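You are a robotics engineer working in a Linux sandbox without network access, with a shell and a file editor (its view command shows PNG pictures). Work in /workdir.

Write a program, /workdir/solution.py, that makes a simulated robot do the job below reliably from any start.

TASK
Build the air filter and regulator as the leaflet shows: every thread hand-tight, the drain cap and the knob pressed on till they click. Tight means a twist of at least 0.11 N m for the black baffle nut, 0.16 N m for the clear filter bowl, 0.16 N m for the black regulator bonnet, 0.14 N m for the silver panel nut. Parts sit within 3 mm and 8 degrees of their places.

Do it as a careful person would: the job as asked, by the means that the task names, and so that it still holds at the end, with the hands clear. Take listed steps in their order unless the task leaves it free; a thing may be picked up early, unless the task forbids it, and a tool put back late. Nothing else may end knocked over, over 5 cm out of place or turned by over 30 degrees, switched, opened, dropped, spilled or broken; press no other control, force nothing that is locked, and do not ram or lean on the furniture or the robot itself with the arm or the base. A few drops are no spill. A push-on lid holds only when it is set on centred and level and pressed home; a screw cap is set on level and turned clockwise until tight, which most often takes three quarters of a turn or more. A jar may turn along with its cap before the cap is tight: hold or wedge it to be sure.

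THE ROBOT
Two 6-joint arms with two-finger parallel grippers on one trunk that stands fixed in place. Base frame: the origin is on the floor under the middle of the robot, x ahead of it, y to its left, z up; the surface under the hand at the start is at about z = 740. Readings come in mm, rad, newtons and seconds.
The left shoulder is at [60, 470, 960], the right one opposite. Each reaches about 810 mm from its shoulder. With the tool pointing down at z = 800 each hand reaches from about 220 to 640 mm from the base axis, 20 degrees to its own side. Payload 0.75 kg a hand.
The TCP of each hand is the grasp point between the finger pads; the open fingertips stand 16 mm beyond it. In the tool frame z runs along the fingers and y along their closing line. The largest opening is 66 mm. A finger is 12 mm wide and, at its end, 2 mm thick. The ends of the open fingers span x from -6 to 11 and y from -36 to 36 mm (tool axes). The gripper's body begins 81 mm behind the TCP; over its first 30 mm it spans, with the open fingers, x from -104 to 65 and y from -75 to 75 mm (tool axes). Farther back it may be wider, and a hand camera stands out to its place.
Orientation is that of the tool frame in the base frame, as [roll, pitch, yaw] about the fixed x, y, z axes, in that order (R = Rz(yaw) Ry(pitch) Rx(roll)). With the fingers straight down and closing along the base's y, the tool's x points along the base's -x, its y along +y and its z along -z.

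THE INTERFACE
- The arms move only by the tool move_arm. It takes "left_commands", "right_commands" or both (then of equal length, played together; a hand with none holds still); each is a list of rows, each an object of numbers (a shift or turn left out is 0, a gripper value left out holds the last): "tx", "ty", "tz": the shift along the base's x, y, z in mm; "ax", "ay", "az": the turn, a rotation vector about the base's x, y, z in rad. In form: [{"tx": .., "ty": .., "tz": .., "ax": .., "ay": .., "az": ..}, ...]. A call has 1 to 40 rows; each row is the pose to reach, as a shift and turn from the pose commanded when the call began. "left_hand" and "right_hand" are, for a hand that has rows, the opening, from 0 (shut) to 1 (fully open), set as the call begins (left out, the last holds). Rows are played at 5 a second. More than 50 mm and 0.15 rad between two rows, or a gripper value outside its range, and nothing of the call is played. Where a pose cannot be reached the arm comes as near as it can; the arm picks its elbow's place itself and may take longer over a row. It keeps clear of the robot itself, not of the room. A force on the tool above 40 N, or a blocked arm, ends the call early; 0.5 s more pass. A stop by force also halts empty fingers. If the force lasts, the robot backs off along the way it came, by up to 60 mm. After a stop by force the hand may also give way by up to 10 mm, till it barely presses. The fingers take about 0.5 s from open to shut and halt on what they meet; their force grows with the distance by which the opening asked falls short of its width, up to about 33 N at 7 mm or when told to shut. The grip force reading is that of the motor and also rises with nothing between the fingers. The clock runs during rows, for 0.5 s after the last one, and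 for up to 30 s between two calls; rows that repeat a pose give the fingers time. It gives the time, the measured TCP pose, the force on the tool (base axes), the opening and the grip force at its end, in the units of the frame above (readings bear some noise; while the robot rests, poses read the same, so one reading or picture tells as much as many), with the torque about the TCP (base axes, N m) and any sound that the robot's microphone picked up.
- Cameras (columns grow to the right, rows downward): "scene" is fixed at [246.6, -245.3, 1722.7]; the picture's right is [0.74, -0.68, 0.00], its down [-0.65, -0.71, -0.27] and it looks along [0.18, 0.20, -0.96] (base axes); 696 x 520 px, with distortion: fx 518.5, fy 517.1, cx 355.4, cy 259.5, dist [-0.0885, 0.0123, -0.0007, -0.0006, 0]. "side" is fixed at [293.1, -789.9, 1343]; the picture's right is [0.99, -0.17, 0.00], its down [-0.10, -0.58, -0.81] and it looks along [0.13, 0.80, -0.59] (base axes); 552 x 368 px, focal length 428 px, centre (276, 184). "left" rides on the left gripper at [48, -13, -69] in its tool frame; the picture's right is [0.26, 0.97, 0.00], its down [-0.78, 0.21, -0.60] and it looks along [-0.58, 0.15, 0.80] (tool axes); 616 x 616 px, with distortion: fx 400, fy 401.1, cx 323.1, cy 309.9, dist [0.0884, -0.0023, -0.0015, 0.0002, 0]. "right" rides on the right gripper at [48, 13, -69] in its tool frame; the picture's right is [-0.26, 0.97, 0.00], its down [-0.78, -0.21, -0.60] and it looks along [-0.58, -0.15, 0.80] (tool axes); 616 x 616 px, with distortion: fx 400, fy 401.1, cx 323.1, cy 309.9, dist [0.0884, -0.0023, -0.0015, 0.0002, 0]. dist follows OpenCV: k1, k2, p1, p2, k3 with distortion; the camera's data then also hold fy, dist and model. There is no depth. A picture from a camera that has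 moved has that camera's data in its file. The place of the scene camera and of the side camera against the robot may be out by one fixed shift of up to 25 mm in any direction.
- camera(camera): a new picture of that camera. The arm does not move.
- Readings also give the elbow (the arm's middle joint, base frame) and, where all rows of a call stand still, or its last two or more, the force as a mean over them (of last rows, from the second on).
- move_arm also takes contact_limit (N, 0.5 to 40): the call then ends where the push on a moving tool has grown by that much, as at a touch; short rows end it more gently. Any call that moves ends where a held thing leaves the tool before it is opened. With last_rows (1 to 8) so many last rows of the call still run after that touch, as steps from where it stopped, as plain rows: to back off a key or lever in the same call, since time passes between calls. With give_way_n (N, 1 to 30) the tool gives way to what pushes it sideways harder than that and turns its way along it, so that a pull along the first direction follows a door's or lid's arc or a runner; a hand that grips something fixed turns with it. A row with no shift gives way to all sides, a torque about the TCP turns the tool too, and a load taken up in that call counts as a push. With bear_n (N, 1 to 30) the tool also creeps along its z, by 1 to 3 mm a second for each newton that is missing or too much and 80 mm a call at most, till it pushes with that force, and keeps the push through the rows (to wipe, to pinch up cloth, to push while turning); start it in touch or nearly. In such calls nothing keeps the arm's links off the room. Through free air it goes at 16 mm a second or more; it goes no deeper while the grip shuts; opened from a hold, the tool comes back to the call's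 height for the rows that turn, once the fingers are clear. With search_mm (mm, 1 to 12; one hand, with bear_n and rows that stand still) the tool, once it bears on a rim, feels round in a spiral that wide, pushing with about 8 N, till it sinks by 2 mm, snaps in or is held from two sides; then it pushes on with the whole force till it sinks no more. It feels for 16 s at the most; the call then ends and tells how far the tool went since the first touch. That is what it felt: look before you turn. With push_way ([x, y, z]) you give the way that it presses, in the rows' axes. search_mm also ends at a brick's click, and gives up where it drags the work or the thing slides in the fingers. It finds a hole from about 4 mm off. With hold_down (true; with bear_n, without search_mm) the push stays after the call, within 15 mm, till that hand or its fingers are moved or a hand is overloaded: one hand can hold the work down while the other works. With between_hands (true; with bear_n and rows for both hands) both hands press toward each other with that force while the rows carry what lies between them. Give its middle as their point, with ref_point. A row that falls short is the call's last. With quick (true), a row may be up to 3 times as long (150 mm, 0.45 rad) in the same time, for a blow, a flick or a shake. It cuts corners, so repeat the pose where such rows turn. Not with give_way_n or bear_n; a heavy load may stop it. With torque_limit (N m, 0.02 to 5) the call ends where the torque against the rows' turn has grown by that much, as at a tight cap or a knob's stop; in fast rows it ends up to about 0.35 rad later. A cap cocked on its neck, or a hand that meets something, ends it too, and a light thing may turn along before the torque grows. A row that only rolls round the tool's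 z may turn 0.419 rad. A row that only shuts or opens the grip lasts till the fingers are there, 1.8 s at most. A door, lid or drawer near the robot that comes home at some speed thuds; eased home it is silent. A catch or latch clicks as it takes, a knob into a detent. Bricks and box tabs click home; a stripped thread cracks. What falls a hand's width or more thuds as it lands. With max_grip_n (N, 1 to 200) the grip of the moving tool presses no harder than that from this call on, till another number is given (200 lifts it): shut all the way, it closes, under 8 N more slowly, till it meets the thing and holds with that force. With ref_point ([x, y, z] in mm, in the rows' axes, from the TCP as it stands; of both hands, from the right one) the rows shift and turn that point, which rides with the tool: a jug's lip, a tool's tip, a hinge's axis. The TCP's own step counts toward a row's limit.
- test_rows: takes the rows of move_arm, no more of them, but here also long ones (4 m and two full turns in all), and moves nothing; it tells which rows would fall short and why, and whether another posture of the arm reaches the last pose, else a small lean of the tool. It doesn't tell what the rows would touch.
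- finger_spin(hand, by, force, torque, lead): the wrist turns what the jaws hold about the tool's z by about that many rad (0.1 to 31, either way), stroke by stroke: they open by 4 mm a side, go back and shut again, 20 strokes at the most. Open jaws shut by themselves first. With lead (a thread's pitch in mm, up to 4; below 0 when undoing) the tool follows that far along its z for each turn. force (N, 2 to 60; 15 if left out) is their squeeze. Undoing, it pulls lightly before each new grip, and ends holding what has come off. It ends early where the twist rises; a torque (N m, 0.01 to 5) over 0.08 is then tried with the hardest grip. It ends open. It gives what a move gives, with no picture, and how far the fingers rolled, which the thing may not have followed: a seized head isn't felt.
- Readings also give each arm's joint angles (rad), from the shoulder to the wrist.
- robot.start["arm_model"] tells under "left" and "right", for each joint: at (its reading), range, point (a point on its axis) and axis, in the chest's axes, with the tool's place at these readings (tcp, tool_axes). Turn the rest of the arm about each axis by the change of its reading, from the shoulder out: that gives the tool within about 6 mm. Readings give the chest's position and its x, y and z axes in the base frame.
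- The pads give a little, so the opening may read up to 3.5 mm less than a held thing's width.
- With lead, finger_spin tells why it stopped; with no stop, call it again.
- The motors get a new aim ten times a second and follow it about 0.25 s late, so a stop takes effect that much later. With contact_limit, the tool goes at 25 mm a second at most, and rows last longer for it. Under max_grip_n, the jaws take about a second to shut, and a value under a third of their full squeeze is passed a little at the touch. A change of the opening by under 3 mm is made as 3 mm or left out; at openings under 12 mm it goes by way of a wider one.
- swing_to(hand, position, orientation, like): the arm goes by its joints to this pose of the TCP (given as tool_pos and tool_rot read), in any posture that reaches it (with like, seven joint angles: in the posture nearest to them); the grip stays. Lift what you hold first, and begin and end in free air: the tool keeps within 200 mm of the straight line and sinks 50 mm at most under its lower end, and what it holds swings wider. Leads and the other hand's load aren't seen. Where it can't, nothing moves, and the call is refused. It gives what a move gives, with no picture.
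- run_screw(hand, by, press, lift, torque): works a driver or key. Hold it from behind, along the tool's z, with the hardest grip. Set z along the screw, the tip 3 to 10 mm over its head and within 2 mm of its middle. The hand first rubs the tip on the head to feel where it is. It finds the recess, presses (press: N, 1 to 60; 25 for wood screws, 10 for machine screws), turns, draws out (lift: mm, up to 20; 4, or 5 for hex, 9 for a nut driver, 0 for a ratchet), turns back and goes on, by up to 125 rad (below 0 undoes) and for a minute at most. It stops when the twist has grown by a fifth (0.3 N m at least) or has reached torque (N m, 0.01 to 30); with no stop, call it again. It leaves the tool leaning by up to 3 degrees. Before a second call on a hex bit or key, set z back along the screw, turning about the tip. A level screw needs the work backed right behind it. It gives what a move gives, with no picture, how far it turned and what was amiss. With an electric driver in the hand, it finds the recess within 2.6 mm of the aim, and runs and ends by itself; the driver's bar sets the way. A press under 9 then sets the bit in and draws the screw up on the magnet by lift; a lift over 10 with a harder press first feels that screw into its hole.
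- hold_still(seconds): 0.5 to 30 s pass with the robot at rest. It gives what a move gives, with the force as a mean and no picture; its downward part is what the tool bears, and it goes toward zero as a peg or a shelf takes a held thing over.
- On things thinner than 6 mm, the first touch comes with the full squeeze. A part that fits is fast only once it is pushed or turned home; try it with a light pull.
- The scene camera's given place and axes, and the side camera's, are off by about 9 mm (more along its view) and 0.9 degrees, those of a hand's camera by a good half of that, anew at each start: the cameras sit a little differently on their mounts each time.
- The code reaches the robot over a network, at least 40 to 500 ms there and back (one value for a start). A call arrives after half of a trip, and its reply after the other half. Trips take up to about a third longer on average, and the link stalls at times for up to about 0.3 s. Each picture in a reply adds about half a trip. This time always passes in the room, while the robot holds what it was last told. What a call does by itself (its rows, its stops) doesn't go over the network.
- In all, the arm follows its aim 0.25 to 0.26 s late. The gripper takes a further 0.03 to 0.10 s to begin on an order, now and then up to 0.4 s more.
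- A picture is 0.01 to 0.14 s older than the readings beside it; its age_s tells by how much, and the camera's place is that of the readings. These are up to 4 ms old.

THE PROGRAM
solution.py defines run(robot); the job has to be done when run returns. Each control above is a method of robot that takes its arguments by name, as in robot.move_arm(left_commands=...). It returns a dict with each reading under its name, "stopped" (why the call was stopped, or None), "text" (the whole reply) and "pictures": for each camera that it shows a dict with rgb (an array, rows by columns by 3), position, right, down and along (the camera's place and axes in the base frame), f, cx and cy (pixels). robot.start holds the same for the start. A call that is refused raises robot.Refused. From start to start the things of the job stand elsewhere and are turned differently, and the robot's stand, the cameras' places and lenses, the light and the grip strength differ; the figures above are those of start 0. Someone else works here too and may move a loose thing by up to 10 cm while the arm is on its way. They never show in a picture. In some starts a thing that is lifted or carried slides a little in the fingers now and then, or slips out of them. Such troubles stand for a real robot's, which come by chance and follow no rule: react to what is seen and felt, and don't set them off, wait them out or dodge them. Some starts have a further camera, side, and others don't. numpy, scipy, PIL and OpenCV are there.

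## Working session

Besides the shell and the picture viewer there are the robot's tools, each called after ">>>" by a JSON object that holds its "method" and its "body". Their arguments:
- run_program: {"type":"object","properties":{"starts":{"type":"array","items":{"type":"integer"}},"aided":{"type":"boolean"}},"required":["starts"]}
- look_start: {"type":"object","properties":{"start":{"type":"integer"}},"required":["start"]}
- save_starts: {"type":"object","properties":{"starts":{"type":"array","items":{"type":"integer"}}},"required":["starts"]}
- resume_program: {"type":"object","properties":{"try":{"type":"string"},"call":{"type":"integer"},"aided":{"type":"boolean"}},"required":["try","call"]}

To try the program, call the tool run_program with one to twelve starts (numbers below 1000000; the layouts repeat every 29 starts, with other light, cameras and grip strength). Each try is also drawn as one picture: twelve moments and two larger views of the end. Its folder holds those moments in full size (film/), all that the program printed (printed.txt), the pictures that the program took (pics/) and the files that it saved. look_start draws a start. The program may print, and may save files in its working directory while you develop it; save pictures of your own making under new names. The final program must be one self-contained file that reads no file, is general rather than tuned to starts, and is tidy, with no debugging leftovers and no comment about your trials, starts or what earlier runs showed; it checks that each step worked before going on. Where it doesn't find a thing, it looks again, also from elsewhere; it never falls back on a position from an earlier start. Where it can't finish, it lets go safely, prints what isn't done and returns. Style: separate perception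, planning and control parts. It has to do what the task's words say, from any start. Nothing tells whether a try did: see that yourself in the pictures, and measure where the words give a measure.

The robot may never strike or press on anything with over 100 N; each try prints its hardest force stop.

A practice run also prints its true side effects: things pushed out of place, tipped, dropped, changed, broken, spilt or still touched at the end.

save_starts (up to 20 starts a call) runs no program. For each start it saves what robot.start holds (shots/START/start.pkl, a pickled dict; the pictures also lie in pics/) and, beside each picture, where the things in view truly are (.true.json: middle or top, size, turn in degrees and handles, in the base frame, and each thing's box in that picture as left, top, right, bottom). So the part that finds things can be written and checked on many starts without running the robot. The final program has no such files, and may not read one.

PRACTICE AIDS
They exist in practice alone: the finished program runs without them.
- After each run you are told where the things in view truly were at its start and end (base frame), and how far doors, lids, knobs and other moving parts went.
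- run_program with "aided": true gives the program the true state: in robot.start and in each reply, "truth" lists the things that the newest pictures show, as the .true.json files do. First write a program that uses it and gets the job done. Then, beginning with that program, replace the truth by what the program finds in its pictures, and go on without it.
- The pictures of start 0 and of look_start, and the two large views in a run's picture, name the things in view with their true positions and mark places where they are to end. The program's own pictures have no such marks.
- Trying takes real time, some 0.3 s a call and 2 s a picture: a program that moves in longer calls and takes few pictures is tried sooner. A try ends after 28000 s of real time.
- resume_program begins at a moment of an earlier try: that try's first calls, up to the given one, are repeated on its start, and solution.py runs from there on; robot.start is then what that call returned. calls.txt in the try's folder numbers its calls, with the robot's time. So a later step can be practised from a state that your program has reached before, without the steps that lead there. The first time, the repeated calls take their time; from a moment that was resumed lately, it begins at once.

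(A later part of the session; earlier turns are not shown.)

View /workdir/v/a.png

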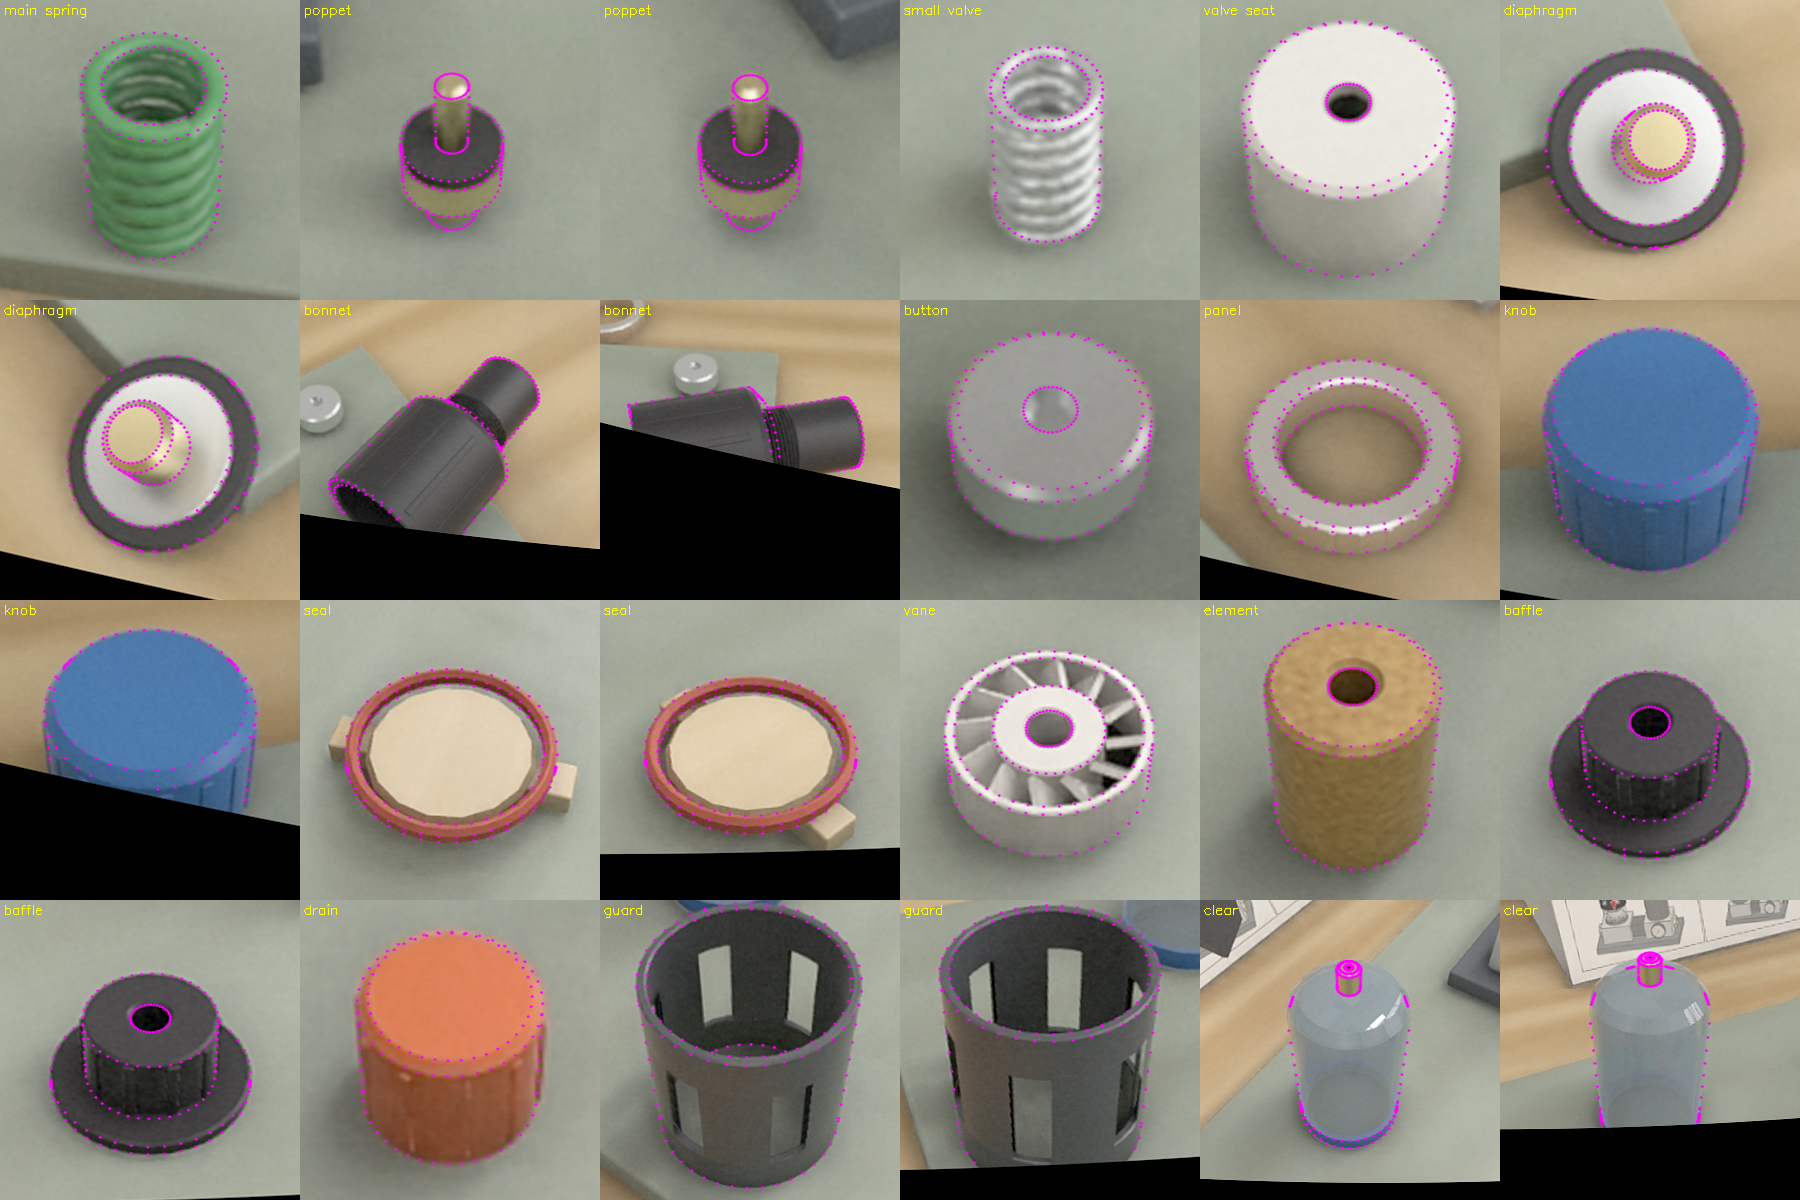

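```bash
cd /workdir && ls && ls dev src runs && cat src/00_head.py
```

```text
dev
geo.py
pics
runs
sheet.py
shots
solution.py
src
start0
v
dev:
ba.py
base.py
bear.pkl
cal0.pkl
cal1.pkl
e1.py
e2.py
e3.py
eng.py
fing.pkl
fing.py
fing2.py
fing3.py
fix.pkl
fix0.py
fix1.py
fix2.py
fix3.py
parts0.py
parts1.py
parts2.py
parts3.py

runs:
003_start0
004_start0
005_start0
006_start0
007_start0

src:
00_head.py
"""Assemble the air filter and regulator shown on the leaflet."""
import cv2
import numpy as np
from scipy.optimize import least_squares
from scipy.spatial import ConvexHull
from scipy.spatial.transform import Rotation

# =====================================================================================
# Geometry (mm, rad; poses are 4 x 4 matrices)
# =====================================================================================

UP = np.array([0.0, 0.0, 1.0])


def unit(v):
    v = np.asarray(v, float)
    return v / np.maximum(np.linalg.norm(v, axis=-1, keepdims=True), 1e-12)


def turn(rotvec):
    return cv2.Rodrigues(np.asarray(rotvec, float))[0]


def turn_of(rotation):
    return Rotation.from_matrix(rotation).as_rotvec()


def about_y(angle):
    c, s = np.cos(angle), np.sin(angle)
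    return np.array([[c, 0, s], [0, 1, 0], [-s, 0, c]])


def about_z(angle):
    c, s = np.cos(angle), np.sin(angle)
    return np.array([[c, -s, 0], [s, c, 0], [0, 0, 1]])


def turn_between(a, b):
    """The smallest rotation that takes the direction a to the direction b."""
    axis = np.cross(a, b)
    if np.linalg.norm(axis) < 1e-9:
        return np.eye(3) if np.dot(a, b) > 0 else turn(np.pi * unit(np.cross(a, [0.6, 0.8, 0.1])))
    return turn(unit(axis) * angle_between(a, b))


def angle_between(a, b):
    return float(np.arctan2(np.linalg.norm(np.cross(a, b)), np.dot(a, b)))


def wrap(angle):
    return (angle + np.pi) % (2 * np.pi) - np.pi


def frame(position=(0, 0, 0), rotation=None):
    pose = np.eye(4)
    pose[:3, 3] = position
    if rotation is not None:
        pose[:3, :3] = rotation
    return pose


def inverse(pose):
    return frame(-pose[:3, :3].T @ pose[:3, 3], pose[:3, :3].T)


def apply(pose, points):
    return np.asarray(points, float) @ pose[:3, :3].T + pose[:3, 3]


def nudged(pose, step):
    """The pose shifted by step[:3] and turned about its origin by step[3:], in outer axes."""
    return frame(pose[:3, 3] + step[:3], turn(step[3:]) @ pose[:3, :3])


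def shifted(pose, shift):
    return frame(pose[:3, 3] + shift, pose[:3, :3])


def difference(pose, origin):
    """The step for which nudged(origin, step) is pose."""
    return np.r_[pose[:3, 3] - origin[:3, 3], turn_of(pose[:3, :3] @ origin[:3, :3].T)]


def swung(pose, pivot, rotation):
    """The pose turned about a point."""
    return frame(pivot + rotation @ (pose[:3, 3] - pivot), rotation @ pose[:3, :3])
```

```bash
cd /workdir && cat dev/base.py && cat dev/eng.py
```

```text
import numpy as np, cv2, json, pickle, time
from scipy.spatial.transform import Rotation as Rot

UPPER, FORE, HAND, BEND = 305.85, 300.0, 199.75, 0.1960
SHOULDER = {'left': np.array([60., 470., 960.]), 'right': np.array([60., -470., 960.])}
SIDE = {'left': -1.0, 'right': 1.0}
def rx(a): c,s=np.cos(a),np.sin(a); return np.array([[1,0,0],[0,c,-s],[0,s,c]])
def ry(a): c,s=np.cos(a),np.sin(a); return np.array([[c,0,s],[0,1,0],[-s,0,c]])
def rz(a): c,s=np.cos(a),np.sin(a); return np.array([[c,-s,0],[s,c,0],[0,0,1]])
def fk(h,q):
    g=SIDE[h]
    R=rz(g*q[0]); p=SHOULDER[h]+R@ry(q[1]+BEND)@[0,0,UPPER]
    R=R@ry(q[1]+q[2]); p=p+R@[0,0,FORE]
    R=R@rz(g*q[3])@ry(q[4])@rz(g*q[5])
    return p+R@[0,0,HAND],R
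def ik(h,p,R):
    g=SIDE[h]; w=p-R[:,2]*HAND-SHOULDER[h]; d=np.linalg.norm(w)
    if d>UPPER+FORE-0.5: return None
    az=np.arctan2(w[1],w[0]); r=np.hypot(w[0],w[1])
    b=np.arccos((d*d-UPPER**2-FORE**2)/(2*UPPER*FORE))
    a=np.arctan2(r,w[2])-np.arctan2(FORE*np.sin(b),UPPER+FORE*np.cos(b))
    M=(rz(az)@ry(a+b)).T@R
    q5=np.arccos(np.clip(M[2,2],-1,1)); q4=np.arctan2(M[1,2],M[0,2]); q6=np.arctan2(M[2,1],-M[2,0])
    return np.array([g*az,a-BEND,b+BEND,g*q4,q5,g*q6])
def toolR(az,tilt,roll=0.):
    return rz(az)@ry(np.pi-tilt)@rz(roll)
def pose(r,h):
    return np.array(r[h+'_tool_pos']), Rot.from_euler('xyz', r[h+'_tool_rot']).as_matrix()
def joints(r,h): return np.delete(np.array(r[h+'_joint angles']),2)
def logm(R): return Rot.from_matrix(R).as_rotvec()
def expm(w): return Rot.from_rotvec(w).as_matrix()
KEYS=('tx','ty','tz','ax','ay','az')
class A:
    def __init__(s, robot):
        s.r=robot; s.last=robot.start; s.log=[]
        s.cmd={h:pose(robot.start,h) for h in ('left','right')}
    def rec(s,kind,r,**k):
        if 'left_tool_pos' in r: s.last=r
        d={a:b for a,b in r.items() if a!='pictures'}
        d['pics']={c:{a:b for a,b in p.items()} for c,p in r.get('pictures',{}).items()}
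        d.update(kind=kind,cmd={h:(v[0].copy(),v[1].copy()) for h,v in s.cmd.items()},**k); s.log.append(d); return r
    def path(s,h,poses,**k):
        p0,R0=s.cmd[h]
        rows=[dict(zip(KEYS,map(float,np.r_[p-p0,logm(R@R0.T)]))) for p,R in poses]
        r=s.r.move_arm(**{h+'_commands':rows},**k)
        s.cmd[h]=(np.array(poses[-1][0],float),poses[-1][1])
        if r['stopped'] or 'reach' in r['text']: print('!!',r['stopped'],[l for l in r['text'].split('\n') if 'reach' in l])
        return s.rec('move',r,hand=h)
    def go(s,h,p,R,step=30,hold=1,**k):
        p0,R0=s.cmd[h]; p=np.array(p,float)
        assert ik(h,p,R) is not None
        d=p-p0; w=logm(R@R0.T)
        n=int(max(np.linalg.norm(d)/step,np.linalg.norm(w)/0.12))+1
        return s.path(h,[(p0+d*(i+1)/n,expm(w*(i+1)/n)@R0) for i in range(n)]+[(p,R)]*hold,**k)
    def goq(s,h,p,R,hold=1,**k):
        q0=ik(h,*s.cmd[h]); q1=ik(h,np.array(p,float),R); assert q1 is not None
        n=2
        while True:
            P=[fk(h,q0+(q1-q0)*i/n) for i in range(n+1)]
            if max(max(np.linalg.norm(a[0]-b[0])/40,np.linalg.norm(logm(a[1]@b[1].T))/0.14) for a,b in zip(P,P[1:]))<1: break
            n+=1
        return s.path(h,P[1:]+[P[-1]]*hold,**k)
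    def cam(s,c,**k): return s.rec('cam',s.r.camera(camera=c),at={a:b for a,b in s.last.items() if a!='pictures'},**k)
    def save(s): pickle.dump(s.log,open('log.pkl','wb'))
exec(open('/workdir/src/00_head.py').read())
import json, pickle, glob
np.set_printoptions(suppress=True,linewidth=200,precision=2)
class Picture:
    def __init__(self, data):
        self.rgb = np.asarray(data['rgb'])
        left, _, right = np.linalg.svd(np.array([data['right'], data['down'], data['along']], float).T)
        self.pose = frame(data['position'], left @ right)
        self.matrix = np.array([[data['f'], 0, data['cx']], [0, data.get('fy', data['f']), data['cy']], [0, 0, 1.0]])
        self.dist = np.array(data.get('dist', np.zeros(5)), float)
        self.tones = cv2.GaussianBlur((self.rgb / np.float32(255)) ** np.float32(0.7), (0, 0), 0.7)
    def project_local(self, points):
        depth = np.maximum(points[..., 2], 1e-3)
        x, y = points[..., 0] / depth, points[..., 1] / depth
        k1, k2, p1, p2, k3 = self.dist
        r2 = np.minimum(x * x + y * y, 3.0)
        gain = 1 + r2 * (k1 + r2 * (k2 + r2 * k3))
        u = x * gain + 2 * p1 * x * y + p2 * (r2 + 2 * x * x)
        v = y * gain + p1 * (r2 + 2 * y * y) + 2 * p2 * x * y
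        return np.stack([u, v], -1) * np.diag(self.matrix)[:2] + self.matrix[:2, 2]
    def project(self, points):
        return self.project_local(apply(inverse(self.pose), points))
    def rays(self, pixels):
        pixels = np.asarray(pixels, float)
        flat = cv2.undistortPoints(pixels.reshape(-1, 1, 2), self.matrix, self.dist).reshape(-1, 2)
        return unit(np.c_[flat, np.ones(len(flat))] @ self.pose[:3, :3].T).reshape(pixels.shape[:-1] + (3,))
    def hit(self,uv,z):
        d=self.rays(uv); o=self.pose[:3,3]; return o+d*((z-o[2])/d[...,2])[...,None]
    def inside(self,uv,m=3):
        h,w=self.rgb.shape[:2]
        return (uv[...,0]>m)&(uv[...,0]<w-1-m)&(uv[...,1]>m)&(uv[...,1]<h-1-m)
    def profile(self,uv,n,reach):
        d=np.arange(-reach-1,reach+1.01,0.5); t=np.c_[-n[:,1],n[:,0]]
        acc=0
        for s in (-1.2,0,1.2):
            g=(uv[:,None]+d[None,:,None]*n[:,None]+s*t[:,None]).astype(np.float32)
            acc=acc+cv2.remap(self.tones,g[...,0],g[...,1],cv2.INTER_LINEAR,borderMode=cv2.BORDER_REPLICATE)
        acc/=3
        return d[1:-1],acc[:,2:]-acc[:,:-2]
    def edges(self,uv,n,reach,sigma,sign=None,sat=0.06,thr=0.008):
        d,g=self.profile(uv,n,reach)
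        s=np.linalg.norm(g,axis=2)
        if sign is not None: s=np.where(sign[:,None]*g.sum(2)>=0,s,0)
        pk=(s[:,1:-1]>s[:,:-2])&(s[:,1:-1]>=s[:,2:])&(s[:,1:-1]>thr)
        sc=np.where(pk,np.minimum(s[:,1:-1]/sat,1+0.1*np.log(np.maximum(s[:,1:-1]/sat,1)))*np.exp(-0.5*(d[1:-1]/sigma)**2),0)
        k=sc.argmax(1)+1; i=np.arange(len(k))
        a,b,c=s[i,k-1],s[i,k],s[i,k+1]
        off=d[k]+0.25*(a-c)/np.minimum(a-2*b+c,-1e-9)
        ok=sc.max(1)>0
        return np.where(ok,off,0),np.where(ok,np.minimum(b/sat,1),0)
def loadpic(path):
    p=json.load(open(path[:-4]+'.json')); p['rgb']=cv2.imread(path)[...,::-1].copy(); return Picture(p)
def read_pose(r,h): return frame(r[h+'_tool_pos'],Rotation.from_euler('xyz',r[h+'_tool_rot']).as_matrix())
def truth(s):
    th={}
    for f in glob.glob(f'/workdir/shots/{s}/pics/*.true.json'):
        for t in json.load(open(f))['things']: th[t['name']]=t
    return th
def draw(pic,uv,k=1,col=(0,255,255),box=None,gamma=0.7,im=None):
    if box is None: box=(0,0,pic.rgb.shape[1],pic.rgb.shape[0])
    if im is None:
        im=(255*(pic.rgb[box[1]:box[3],box[0]:box[2],::-1]/255.)**gamma).astype('u1')
        im=cv2.resize(im,None,fx=k,fy=k,interpolation=cv2.INTER_CUBIC)
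    for u,v in np.asarray(uv).reshape(-1,2):
        if abs(u)<5000 and abs(v)<5000: cv2.circle(im,(int(round(((u-box[0]+.5)*k-.5)*16)),int(round(((v-box[1]+.5)*k-.5)*16))),10 if k<2 else 16,col,-1,cv2.LINE_AA,4)
    return im

class Turned:
    """profile rows (r,z,flag): flag 1 = the circle at this vertex is an edge"""
    def __init__(s,profile,pose=None,sil=None):
        a=np.array(profile,float); s.rz=a[:,:2]; s.flag=a[:,2]>0; s.pose=np.eye(4) if pose is None else pose; s.sil=sil
    def edges(s,eye,n=40,m=8):
        e=apply(inverse(s.pose),eye); P=[];T=[];O=[];ID=[]
        a=np.arange(n)*2*np.pi/n; ring=np.c_[np.cos(a),np.sin(a),0*a]; tan=np.c_[-ring[:,1],ring[:,0],0*a]
        d=np.diff(s.rz,axis=0); nor=unit(np.c_[d[:,1],-d[:,0]])
        for i,(r,z) in enumerate(s.rz):
            if s.flag[i]:
                o=unit(nor[max(i-1,0)]+nor[min(i,len(nor)-1)])
                P.append(ring*r+[0,0,z]); T.append(tan); O.append(ring*o[0]+[0,0,o[1]]); ID+= [i]*n
        rho=np.hypot(e[0],e[1]); az=np.arctan2(e[1],e[0]); t=(np.arange(m)+.5)/m
        for i,((r0,z0),(dr,dz)) in enumerate(zip(s.rz,d)):
            if dz<1.5 or (s.sil is not None and i not in s.sil): continue
            c=(r0+(e[2]-z0)*dr/dz)/rho
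            for sg in (1,-1):
                b=az+sg*np.arccos(np.clip(c,-1,1)); u=np.array([np.cos(b),np.sin(b),0])
                P.append(np.outer(r0+t*dr,u)+np.outer(z0+t*dz,UP)); T.append(np.tile(unit(u*dr+UP*dz),(m,1))); O.append(np.tile((u*nor[i,0]+UP*nor[i,1])*(1 if abs(c)<1 else -1),(m,1))); ID+=[100+i]*m
        R=s.pose[:3,:3].T
        return apply(s.pose,np.vstack(P)),np.vstack(T)@R,np.vstack(O)@R,np.array(ID)
    def hides(s,P,eye):
        I=inverse(s.pose); p=apply(I,P); d=apply(I,eye)-p; out=np.zeros(len(p),bool)
        with np.errstate(all='ignore'):
          for (r0,z0),(r1,z1) in zip(s.rz,s.rz[1:]):
            if abs(z1-z0)<1e-6:
                t=(z0-p[:,2])/d[:,2]; r=np.hypot(p[:,0]+t*d[:,0],p[:,1]+t*d[:,1])
                out|=(t>0)&(t<1)&(r>=min(r0,r1))&(r<=max(r0,r1)); continue
            k=(r1-r0)/(z1-z0); rp=r0+k*(p[:,2]-z0)
            A=d[:,0]**2+d[:,1]**2-(k*d[:,2])**2; B=p[:,0]*d[:,0]+p[:,1]*d[:,1]-rp*k*d[:,2]; C=p[:,0]**2+p[:,1]**2-rp**2
            q=np.sqrt(B*B-A*C)
            for t in ((-B-q)/A,(-B+q)/A):
                z=p[:,2]+t*d[:,2]; out|=(t>0)&(t<1)&(z>=min(z0,z1))&(z<=max(z0,z1))
        return out
class Box:
    def __init__(s,lo,hi,rad=0.,skip_bottom=False,n=10,use=True):
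        s.lo=np.array(lo,float); s.hi=np.array(hi,float); s.rad=rad; s.n=n; s.use=use; s.skip=skip_bottom
    def edges(s,eye):
        P=[];T=[];O=[];ID=[]; t=(np.arange(s.n)+.5)/s.n; lo=s.lo+s.rad; hi=s.hi-s.rad
        for k in range(3):
            i,j=(k+1)%3,(k+2)%3
            for si in (-1,1):
                for sj in (-1,1):
                    c=np.zeros(3); c[i]=hi[i] if si>0 else lo[i]; c[j]=hi[j] if sj>0 else lo[j]
                    vi,vj=(eye[i]-c[i])*si-s.rad,(eye[j]-c[j])*sj-s.rad
                    sil=vi*vj<0
                    o=np.zeros(3)
                    if sil:
                        v=eye-c; v[k]=0; D=np.linalg.norm(v); v/=D; w=np.cross(np.eye(3)[k],v)
                        if w[i]*si+w[j]*sj<0: w=-w
                        o=v*s.rad/D+w*np.sqrt(1-(s.rad/D)**2)
                    else: o[i]=si*.707; o[j]=sj*.707
                    p=np.tile(c+o*s.rad,(s.n,1)); p[:,k]=lo[k]+t*(hi[k]-lo[k])
                    bottom=k!=2 and c[2]==lo[2]
                    good=s.use and (sil or s.rad==0) and not (bottom and s.skip)
                    P.append(p);T.append(np.tile(np.eye(3)[k],(s.n,1)));O.append(np.tile(o*(1 if good else -3),(s.n,1))); ID+=[k*4+(si>0)*2+(sj>0)]*s.n
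        return np.vstack(P),np.vstack(T),np.vstack(O),np.array(ID)
    def hides(s,P,eye):
        d=eye-P; m=s.rad*.4
        with np.errstate(all='ignore'):
            a=(s.lo+m-P)/d; b=(s.hi-m-P)/d
        return np.maximum(np.minimum(a,b).max(1),0)<np.minimum(np.maximum(a,b).min(1),1)
class Convex:
    def __init__(s,pts,pose=None):
        s.pts=np.array(pts,float) if pose is None else apply(pose,pts); s.eq=ConvexHull(s.pts).equations
    def hides(s,P,eye,margin=0.):
        a=P@s.eq[:,:3].T+s.eq[:,3]-margin; b=(eye-P)@s.eq[:,:3].T
        with np.errstate(all='ignore'): t=-a/b
        return np.maximum(np.where(b<0,t,0).max(1),0)<np.minimum(np.where(b>0,t,1).min(1),1)
FINGER=[[(7.2,0,17),(7.2,1.7,17),(-2.55,0,16.8),(-2.55,1.7,16.8),(18,26,-38),(18,5,-38),(-33,8,-66),(-33,30,-66),(10,8,-66)],
        [(15,4,-28),(15,24,-28),(24,4,-34),(24,27,-34),(29,4,-45),(29,28,-45),(27,5,-62),(27,30,-62),(0,5,-62),(0,30,-62)]]
def fingers(tool,w): return [Convex((np.array(f,float)+[0,w/2,0])*[1,sy,1],tool) for f in FINGER for sy in (1,-1)]
NOM,_,_=pickle.load(open('/workdir/dev/fing.pkl','rb'))
MOUNT0={'left':nudged(NOM['left'],np.array([-2.3,-.55,.6,-.005,-.0066,.0019])),'right':nudged(NOM['right'],np.array([4.9,-3.44,-6.5,-.0052,.0061,-.0006]))}
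```

```bash
cd /workdir && cat dev/parts1.py && cat dev/ba.py && cat dev/fix0.py && cat dev/e3.py && cat sheet.py
```

```text
from parts0 import *
from ba import *
SH={
'main spring':(dict(r=11,i=8,h=32),lambda g:[(g.i,0,0),(g.r-1,0,0),(g.r,1.2,1),(g.r,g.h-1.3,1),(g.r-1.3,g.h,0),(g.i+1,g.h,0),(g.i,g.h-1.3,1),(g.i,0,0)]),
'poppet':(dict(s=4,r=7.9,z0=9,z1=14.5,r2=7.4,z2=16.5,t=2.6,h=30),lambda g:[(0,0,0),(g.s,0,1),(g.s,g.z0,0),(g.r,g.z0,1),(g.r,g.z1,1),(g.r2,g.z1,1),(g.r2,g.z2,1),(g.t,g.z2,1),(g.t,g.h-.6,1),(g.t-.6,g.h,0),(0,g.h,0)]),
'small valve':(dict(r=6.3,i=4.8,h=22),lambda g:[(g.i,0,0),(g.r-.6,0,0),(g.r,.6,1),(g.r,g.h-.6,1),(g.r-.6,g.h,0),(g.i+.5,g.h,0),(g.i,g.h-.6,1),(g.i,0,0)]),
'valve seat':(dict(r=14,i=3.1,h=23,c=.8),lambda g:[(g.i,0,0),(g.r,0,1),(g.r,g.h-g.c,1),(g.r-g.c,g.h,1),(g.i,g.h,1),(g.i,0,0)]),
'diaphragm':(dict(r=19,t=2.5,w=15,t2=3.5,b=7,h=15,c=1),lambda g:[(0,0,0),(g.r,0,1),(g.r,g.t,1),(g.w,g.t,1),(g.w,g.t2,1),(g.b,g.t2,1),(g.b,g.h-g.c,1),(g.b-g.c,g.h,1),(0,g.h,0)]),
'bonnet':(dict(i=22,r=25.7,z1=48,r2=22,z2=53,n1=15.5,z3=63,n2=14.7,h=89,c=1.5),lambda g:[(0,45,0),(g.i,45,0),(g.i,0,1),(g.r,0,1),(g.r,g.z1,1),(g.r2,g.z2,1),(g.n1,g.z2,0),(g.n1,g.z3,0),(g.n2,g.z3,0),(g.n2,g.h-g.c,1),(g.n2-g.c,g.h,1),(0,g.h,0)]),
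'button':(dict(r=11,z0=6,h=15,c=1.,d=3),lambda g:[(0,0,0),(7,0,0),(7,g.z0,0),(g.r,g.z0,1),(g.r,g.h-g.c,1),(g.r-g.c,g.h,1),(g.d,g.h,1),(0,g.h-2,0)]),
'panel':(dict(r=22.7,i=16,h=10,c=.8),lambda g:[(g.i,0,1),(g.r,0,1),(g.r,g.h-g.c,1),(g.r-g.c,g.h,1),(g.i+g.c,g.h,1),(g.i,g.h-g.c,1),(g.i,0,0)]),
'knob':(dict(r=21.3,h=31,c=2,c2=2.5),lambda g:[(0,0,0),(g.r,0,1),(g.r,g.h-g.c2,1),(g.r-g.c,g.h,1),(0,g.h,0)]),
'seal':(dict(r=25,i=21.7,h=5,c=1.),lambda g:[(g.i,g.c,1),(g.i+g.c,0,0),(g.r-g.c,0,1),(g.r,g.c,1),(g.r,g.h-g.c,1),(g.r-g.c,g.h,0),(g.i+g.c,g.h,0),(g.i,g.h-g.c,1),(g.i,g.c,0)]),
'vane':(dict(r=16.5,i=3.7,h=12,w=15.3,b=9),lambda g:[(g.i,0,0),(g.r,0,1),(g.r,g.h,1),(g.w,g.h,1),(g.b,g.h,1),(g.i,g.h,1),(g.i,0,0)]),
'element':(dict(r=13,i=3.7,h=32,c=1.),lambda g:[(g.i,0,0),(g.r-g.c,0,1),(g.r,g.c,1),(g.r,g.h-g.c,1),(g.r-g.c,g.h,1),(g.i+g.c,g.h,0),(g.i,g.h-g.c,1),(g.i,0,0)]),
'baffle':(dict(r=16.7,t=3,b=11.3,h=15,i=3.6),lambda g:[(g.i,0,0),(g.r,0,1),(g.r,g.t,1),(g.b,g.t,1),(g.b,g.h,1),(g.i,g.h,1),(g.i,0,0)]),
'drain':(dict(r=8.7,h=15,c=1),lambda g:[(0,0,0),(g.r,0,1),(g.r,g.h-g.c,1),(g.r-g.c,g.h,1),(0,g.h,0)]),
'guard':(dict(r=28.5,i=26,h=60),lambda g:[(g.i,0,1),(g.r,0,1),(g.r,g.h,1),(g.i,g.h,1),(g.i,0,0)]),
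'clear':(dict(r=25,z0=7,z1=68,r2=22,z2=78,r3=14,z3=84,n=5,z4=85,h=96,c=1.),lambda g:[(0,0,0),(g.r,0,1),(g.r,g.z0,1),(g.r,g.z1,0),(g.r2,g.z2,0),(g.r3,g.z3,0),(g.n,g.z4,1),(g.n,g.h-g.c,1),(g.n-g.c,g.h,1),(1.5,g.h,1),(0,g.h,0)]),
}
def builder(n):
    t=tr(n); c=np.array(t['centre'])
    def build(G):
        g=type('g',(),G); H=t['size'][2]
        R=turn_between(UP,unit([np.sin(g.tl/30)*np.cos(g.ya/30),np.sin(g.tl/30)*np.sin(g.ya/30),np.cos(g.tl/30)])) if t['tilt'] else np.eye(3)
        o=c-R[:,2]*H/2+[g.dx,g.dy,g.dz]
        if not t['tilt']: o[2]=t['foot_top_z'][0]
        return {'p':Turned(SH[n][1](g),frame(o,R))}
    return build
def samples(B,eye):
    E=[b.edges(eye) for b in B.values()]
    return [np.concatenate([e[i] for e in E]) for i in range(4)]
MOUNT=MOUNT0
def visible(pic,B,P,O,h,w=66):
    eye=pic.pose[:3,3]; v=pic.inside(pic.project(P))
    for b in B.values(): v&=~b.hides(P+O*.2,eye)
    for f in fingers(pic.pose@inverse(MOUNT0[h]),w): v&=~f.hides(P,eye,.5)
    return v
def init(n):
    G=dict(SH[n][0],dx=0,dy=0,dz=0,tl=np.radians(tr(n)['tilt'])*30,ya=0)
    if n=='bonnet': G['ya']=np.radians(-69)*30
    if n=='diaphragm': G['ya']=np.radians(-150)*30
    return G
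if __name__=='__main__':
    data=[]
    for n in SH:
        if tr(n)['tilt']: continue
        G=init(n); B=builder(n)(G); read=[p.pose.copy() for h,p in PV[n]]
        for h,p in PV[n]:
            P,T,O,ID=samples(B,p.pose[:3,3]); v=visible(p,B,P,O,h); coarse(p,P[v],T[v],14,1.5)
        st=adjust(PV[n],G,[],builder(n),samples,visible,[(5,0)]*3+[(3,0)]*2,read,S0=np.r_[[3]*3,[.003]*3],verbose=False)
        c=np.array(tr(n)['centre'])
        for (h,p),r,s in zip(PV[n],read,st):
            t=r@inverse(MOUNT0[h])
            if s>.4 and p.inside(p.project(c),25): data.append((h,t,apply(inverse(p.pose),c),c))
        print(n,np.array(st),np.array([apply(r@inverse(p.pose),c)-c for (h,p),r in zip(PV[n],read)]).round(1).tolist())
    pickle.dump(data,open('dev/bear.pkl','wb'))
from eng import *
def look(pic,P,T):
    uv=pic.project(P); t=unit(pic.project(P+T*.1)-uv); return uv,np.c_[-t[:,1],t[:,0]]
def coarse(pic,P,T,R=40,blur=2.):
    uv,n=look(pic,P,T)
    gx=cv2.Sobel(pic.tones,cv2.CV_32F,1,0,scale=1/8); gy=cv2.Sobel(pic.tones,cv2.CV_32F,0,1,scale=1/8)
    ang=np.arctan2(n[:,1],n[:,0])%np.pi; k=np.round(ang/np.pi*8).astype(int)%8
    mag=np.sqrt((gx**2+gy**2).sum(2))+1e-6
    S=np.zeros((2*R+1,2*R+1))
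    for j in range(8):
        a=j*np.pi/8; e=np.linalg.norm(gx*np.cos(a)+gy*np.sin(a),axis=2)
        m=np.minimum(mag/.02,1)*(e/mag)**8
        m=np.pad(cv2.GaussianBlur(m.astype('f4'),(0,0),blur),R)
        for u,v in np.round(uv[k==j]).astype(int): S+=m[v:v+2*R+1,u:u+2*R+1]
    dv,du=np.array(np.unravel_index(S.argmax(),S.shape))-R
    c=uv.mean(0); pic.pose=frame(pic.pose[:3,3],turn_between(pic.rays(c+[du,dv]),pic.rays(c))@pic.pose[:3,:3])
def adjust(views,G,free,build,samples,visible,sched,prior=None,S0=np.r_[[8]*3,[.06]*3],verbose=True,gsig=5):
    G0=dict(G); prior=prior or [v[1].pose.copy() for v in views]
    for reach,shape in sched:
        fr=free if shape else []
        B=build(G); Bd=[build({**G,k:G[k]+1e-3}) for k in fr]
        H=np.eye(len(fr))/gsig**2; b=np.array([(G[k]-G0[k])/gsig**2 for k in fr]); back=[]; st=[]
        for (h,p,*_),p0 in zip(views,prior):
            eye=p.pose[:3,3]; P,T,O,ID=samples(B,eye); v=visible(p,B,P,O,h); P,T=P[v],T[v]
            uv,n=look(p,P,T); off,w=p.edges(uv,n,reach,reach*.6)
            W=w/np.sqrt(1+(off/(reach/5))**2)/.5
            J=lambda Q,e:((p.project(Q)-uv)*n).sum(1)/e*W
            Jg=np.array([J(samples(bb,eye)[0][v],1e-3) for bb in Bd]).reshape(len(fr),len(P)).T
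            Jx=np.array([J(apply(p.pose@inverse(nudged(p.pose,e*1e-4)),P),1e-4) for e in np.eye(6)]).T
            r=-off*W; x=difference(p.pose,p0)
            Hx=np.linalg.inv(Jx.T@Jx+np.diag(1/S0**2)); bx=Jx.T@r+x/S0**2
            H+=Jg.T@Jg-Jg.T@Jx@Hx@Jx.T@Jg; b=b+Jg.T@r-Jg.T@Jx@Hx@bx; back.append((Hx,bx,Jx.T@Jg)); st.append(((abs(off)<.7)&(w>0)).mean() if len(off) else 0)
        dg=-np.linalg.solve(H,b) if fr else np.zeros(0)
        for k,d in zip(fr,dg): G[k]+=d
        for (h,p,*_),(Hx,bx,C) in zip(views,back): p.pose=nudged(p.pose,-Hx@(bx+C@dg))
    if verbose: print({k:round(float(G[k]),2) for k in free}); print(np.array(st))
    return st
import sys; sys.path[:0]=['/workdir/dev','/workdir']
from eng import *
from sheet import sheet
G=dict(px0=443,px1=537,py0=-104,py1=77,pz=762,fx=490,fy=30,gy=-65,hx=32,hy=32,bz=802,rad=3,fr=22,fz=812,gr=21,gz=814,bore=7.5,sr=3.5,sz=872,gaz=782,gar=17,gax=448,cx=20,cz=795,mx0=305,mx1=590,my0=-320,my1=300,hy2=32,hx2=32,bz2=802)
def build(G,o=(0,-50)):
    g=type('g',(),G); o=np.r_[o,0]
    F=frame(o+[g.fx,g.fy,0]); R=frame(o+[g.fx,g.gy,0])
    return dict(plate=Box(o+[g.px0,g.py0,752],o+[g.px1,g.py1,g.pz],n=16),
      fb=Box(o+[g.fx-g.hx,g.fy-g.hy,g.pz-g.rad],o+[g.fx+g.hx,g.fy+g.hy,g.bz],g.rad,True),
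      gb=Box(o+[g.fx-g.hx2,g.gy-g.hy2,g.pz-g.rad],o+[g.fx+g.hx2,g.gy+g.hy2,g.bz2],g.rad,True),
      con=Box(o+[g.fx-g.cx,g.gy,g.pz],o+[g.fx+g.cx,g.fy,g.cz]),
      fboss=Turned([(g.fr,g.bz,0),(g.fr,g.fz,1),(g.sr,g.fz,0),(g.sr,g.sz,0),(0,g.sz,0)],F),
      gboss=Turned([(g.gr,g.bz2,0),(g.gr,g.gz,1),(g.bore,g.gz,1),(g.bore,g.gz-12,0),(0,g.gz-12,0)],R),
      gauge=Turned([(g.gar,0,0),(g.gar,g.fx-g.hx2-g.gax,1),(0,g.fx-g.hx2-g.gax,0)],frame(o+[g.fx-g.hx2,g.gy,g.gaz],about_y(-np.pi/2))),
      mat=Box(o+[g.mx0,g.my0,740],o+[g.mx1,g.my1,752],n=30))
def samples(B,eye):
    E=[b.edges(eye) for b in B.values()]
    return [np.concatenate([e[i] for e in E]) for i in range(3)]+[np.concatenate([[f'{k}{j}' for j in e[3]] for k,e in zip(B,E)])]
def visible(pic,B,P,O,h,w=66):
    eye=pic.pose[:3,3]; v=pic.inside(pic.project(P))&(apply(inverse(pic.pose),P)[:,2]>20)
    for b in B.values(): v&=~b.hides(P+O*.25,eye)
    if h in MOUNT0:
        for f in fingers(pic.pose@inverse(MOUNT0[h]),w): v&=~f.hides(P,eye,.5)
    return v&(np.linalg.norm(O,axis=1)<2)
L=pickle.load(open('runs/006_start0/log.pkl','rb'))
V=[(list(d['pics'])[0],Picture(list(d['pics'].values())[0]),d['at']) for d in L if d['kind']=='cam' and not d.get('tag') and list(d['pics'])[0] in NOM]
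if __name__=='__main__':
    B=build(G); ims=[]
    for i in (0,2,8,15,20,27):
        h,p,_=V[i]; p.pose=p.pose@inverse(NOM[h])@MOUNT0[h]
        P,T,O,ID=samples(B,p.pose[:3,3]); ims.append(draw(p,p.project(P[visible(p,B,P,O,h)])))
    sheet(ims,'v/a.png',3,1)
def look(a,h,target,az,tilt,dist,tag,up=0.25):
    R=toolR(az,tilt); c=np.array([48,13 if h=='right' else -13,-69.])
    d=-c/np.linalg.norm(c)+np.array([up,0,up*.7]); d/=np.linalg.norm(d)
    p=np.array(target,float)-R@(c+d*dist)
    q=ik(h,p,R)
    if q is None or q[4]<0.05 or q[2]>2.9: print('skip',h,tag,az,tilt,dist); return
    a.goq(h,p+[0,0,50],R) if ik(h,p+[0,0,50],R) is not None else 0
    a.goq(h,p+[0,0,8],R,hold=3); a.cam(h,tag=tag)
    a.goq(h,p+[0,0,50],R) if ik(h,p+[0,0,50],R) is not None else 0
def run(robot):
    a=A(robot)
    T={t['name']:t for t in robot.start['truth']} if isinstance(robot.start['truth'],list) else None
    print(str(robot.start['truth'])[:600])
    a.goq('left',[250,330,1050],toolR(0,0))
    for h,names in (('right',['main spring','poppet','small valve','valve seat','diaphragm','bonnet','button','panel','knob']),('left',['seal','vane','element','baffle','drain','guard','clear'])):
        for n in names:
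            t=[v for k,v in T.items() if n in k][0]; P=np.array(t['centre']); big=max(t['size'])>55
            az=np.arctan2(P[1]-SHOULDER[h][1],P[0]-SHOULDER[h][0])
            for da,tilt in ((0,0.0),(-0.6,0.4),(0.6,0.4),(0,0.65)):
                if n=='knob' : da=da*.3-.7
                look(a,h,P+[0,0,25 if tilt>.5 else 0],az+da,tilt,190 if big else (140 if tilt<.3 else 160),n)
        a.goq(h,[250,330*(1 if h=='left' else -1),1050],toolR(0,0))
    a.save()
import sys, cv2, numpy as np
def sheet(paths, out, cols, scale=1.0, labels=None):
    ims=[]
    for i,p in enumerate(paths):
        im=cv2.imread(p) if isinstance(p,str) else p
        if im is None: continue
        im=cv2.resize(im,None,fx=scale,fy=scale,interpolation=cv2.INTER_AREA if scale<1 else cv2.INTER_CUBIC)
        lab = labels[i] if labels else (p[-30:] if isinstance(p,str) else str(i))
        cv2.putText(im,lab,(3,14),cv2.FONT_HERSHEY_SIMPLEX,0.45,(0,255,255),1)
        ims.append(im)
    h=max(i.shape[0] for i in ims); w=max(i.shape[1] for i in ims)
    rows=(len(ims)+cols-1)//cols
    S=np.zeros((rows*h,cols*w,3),np.uint8)
    for k,im in enumerate(ims):
        r,c=divmod(k,cols); S[r*h:r*h+im.shape[0],c*w:c*w+im.shape[1]]=im
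    cv2.imwrite(out,S)
if __name__=='__main__':
    sheet(sys.argv[4:],sys.argv[1],int(sys.argv[2]),float(sys.argv[3]))
```

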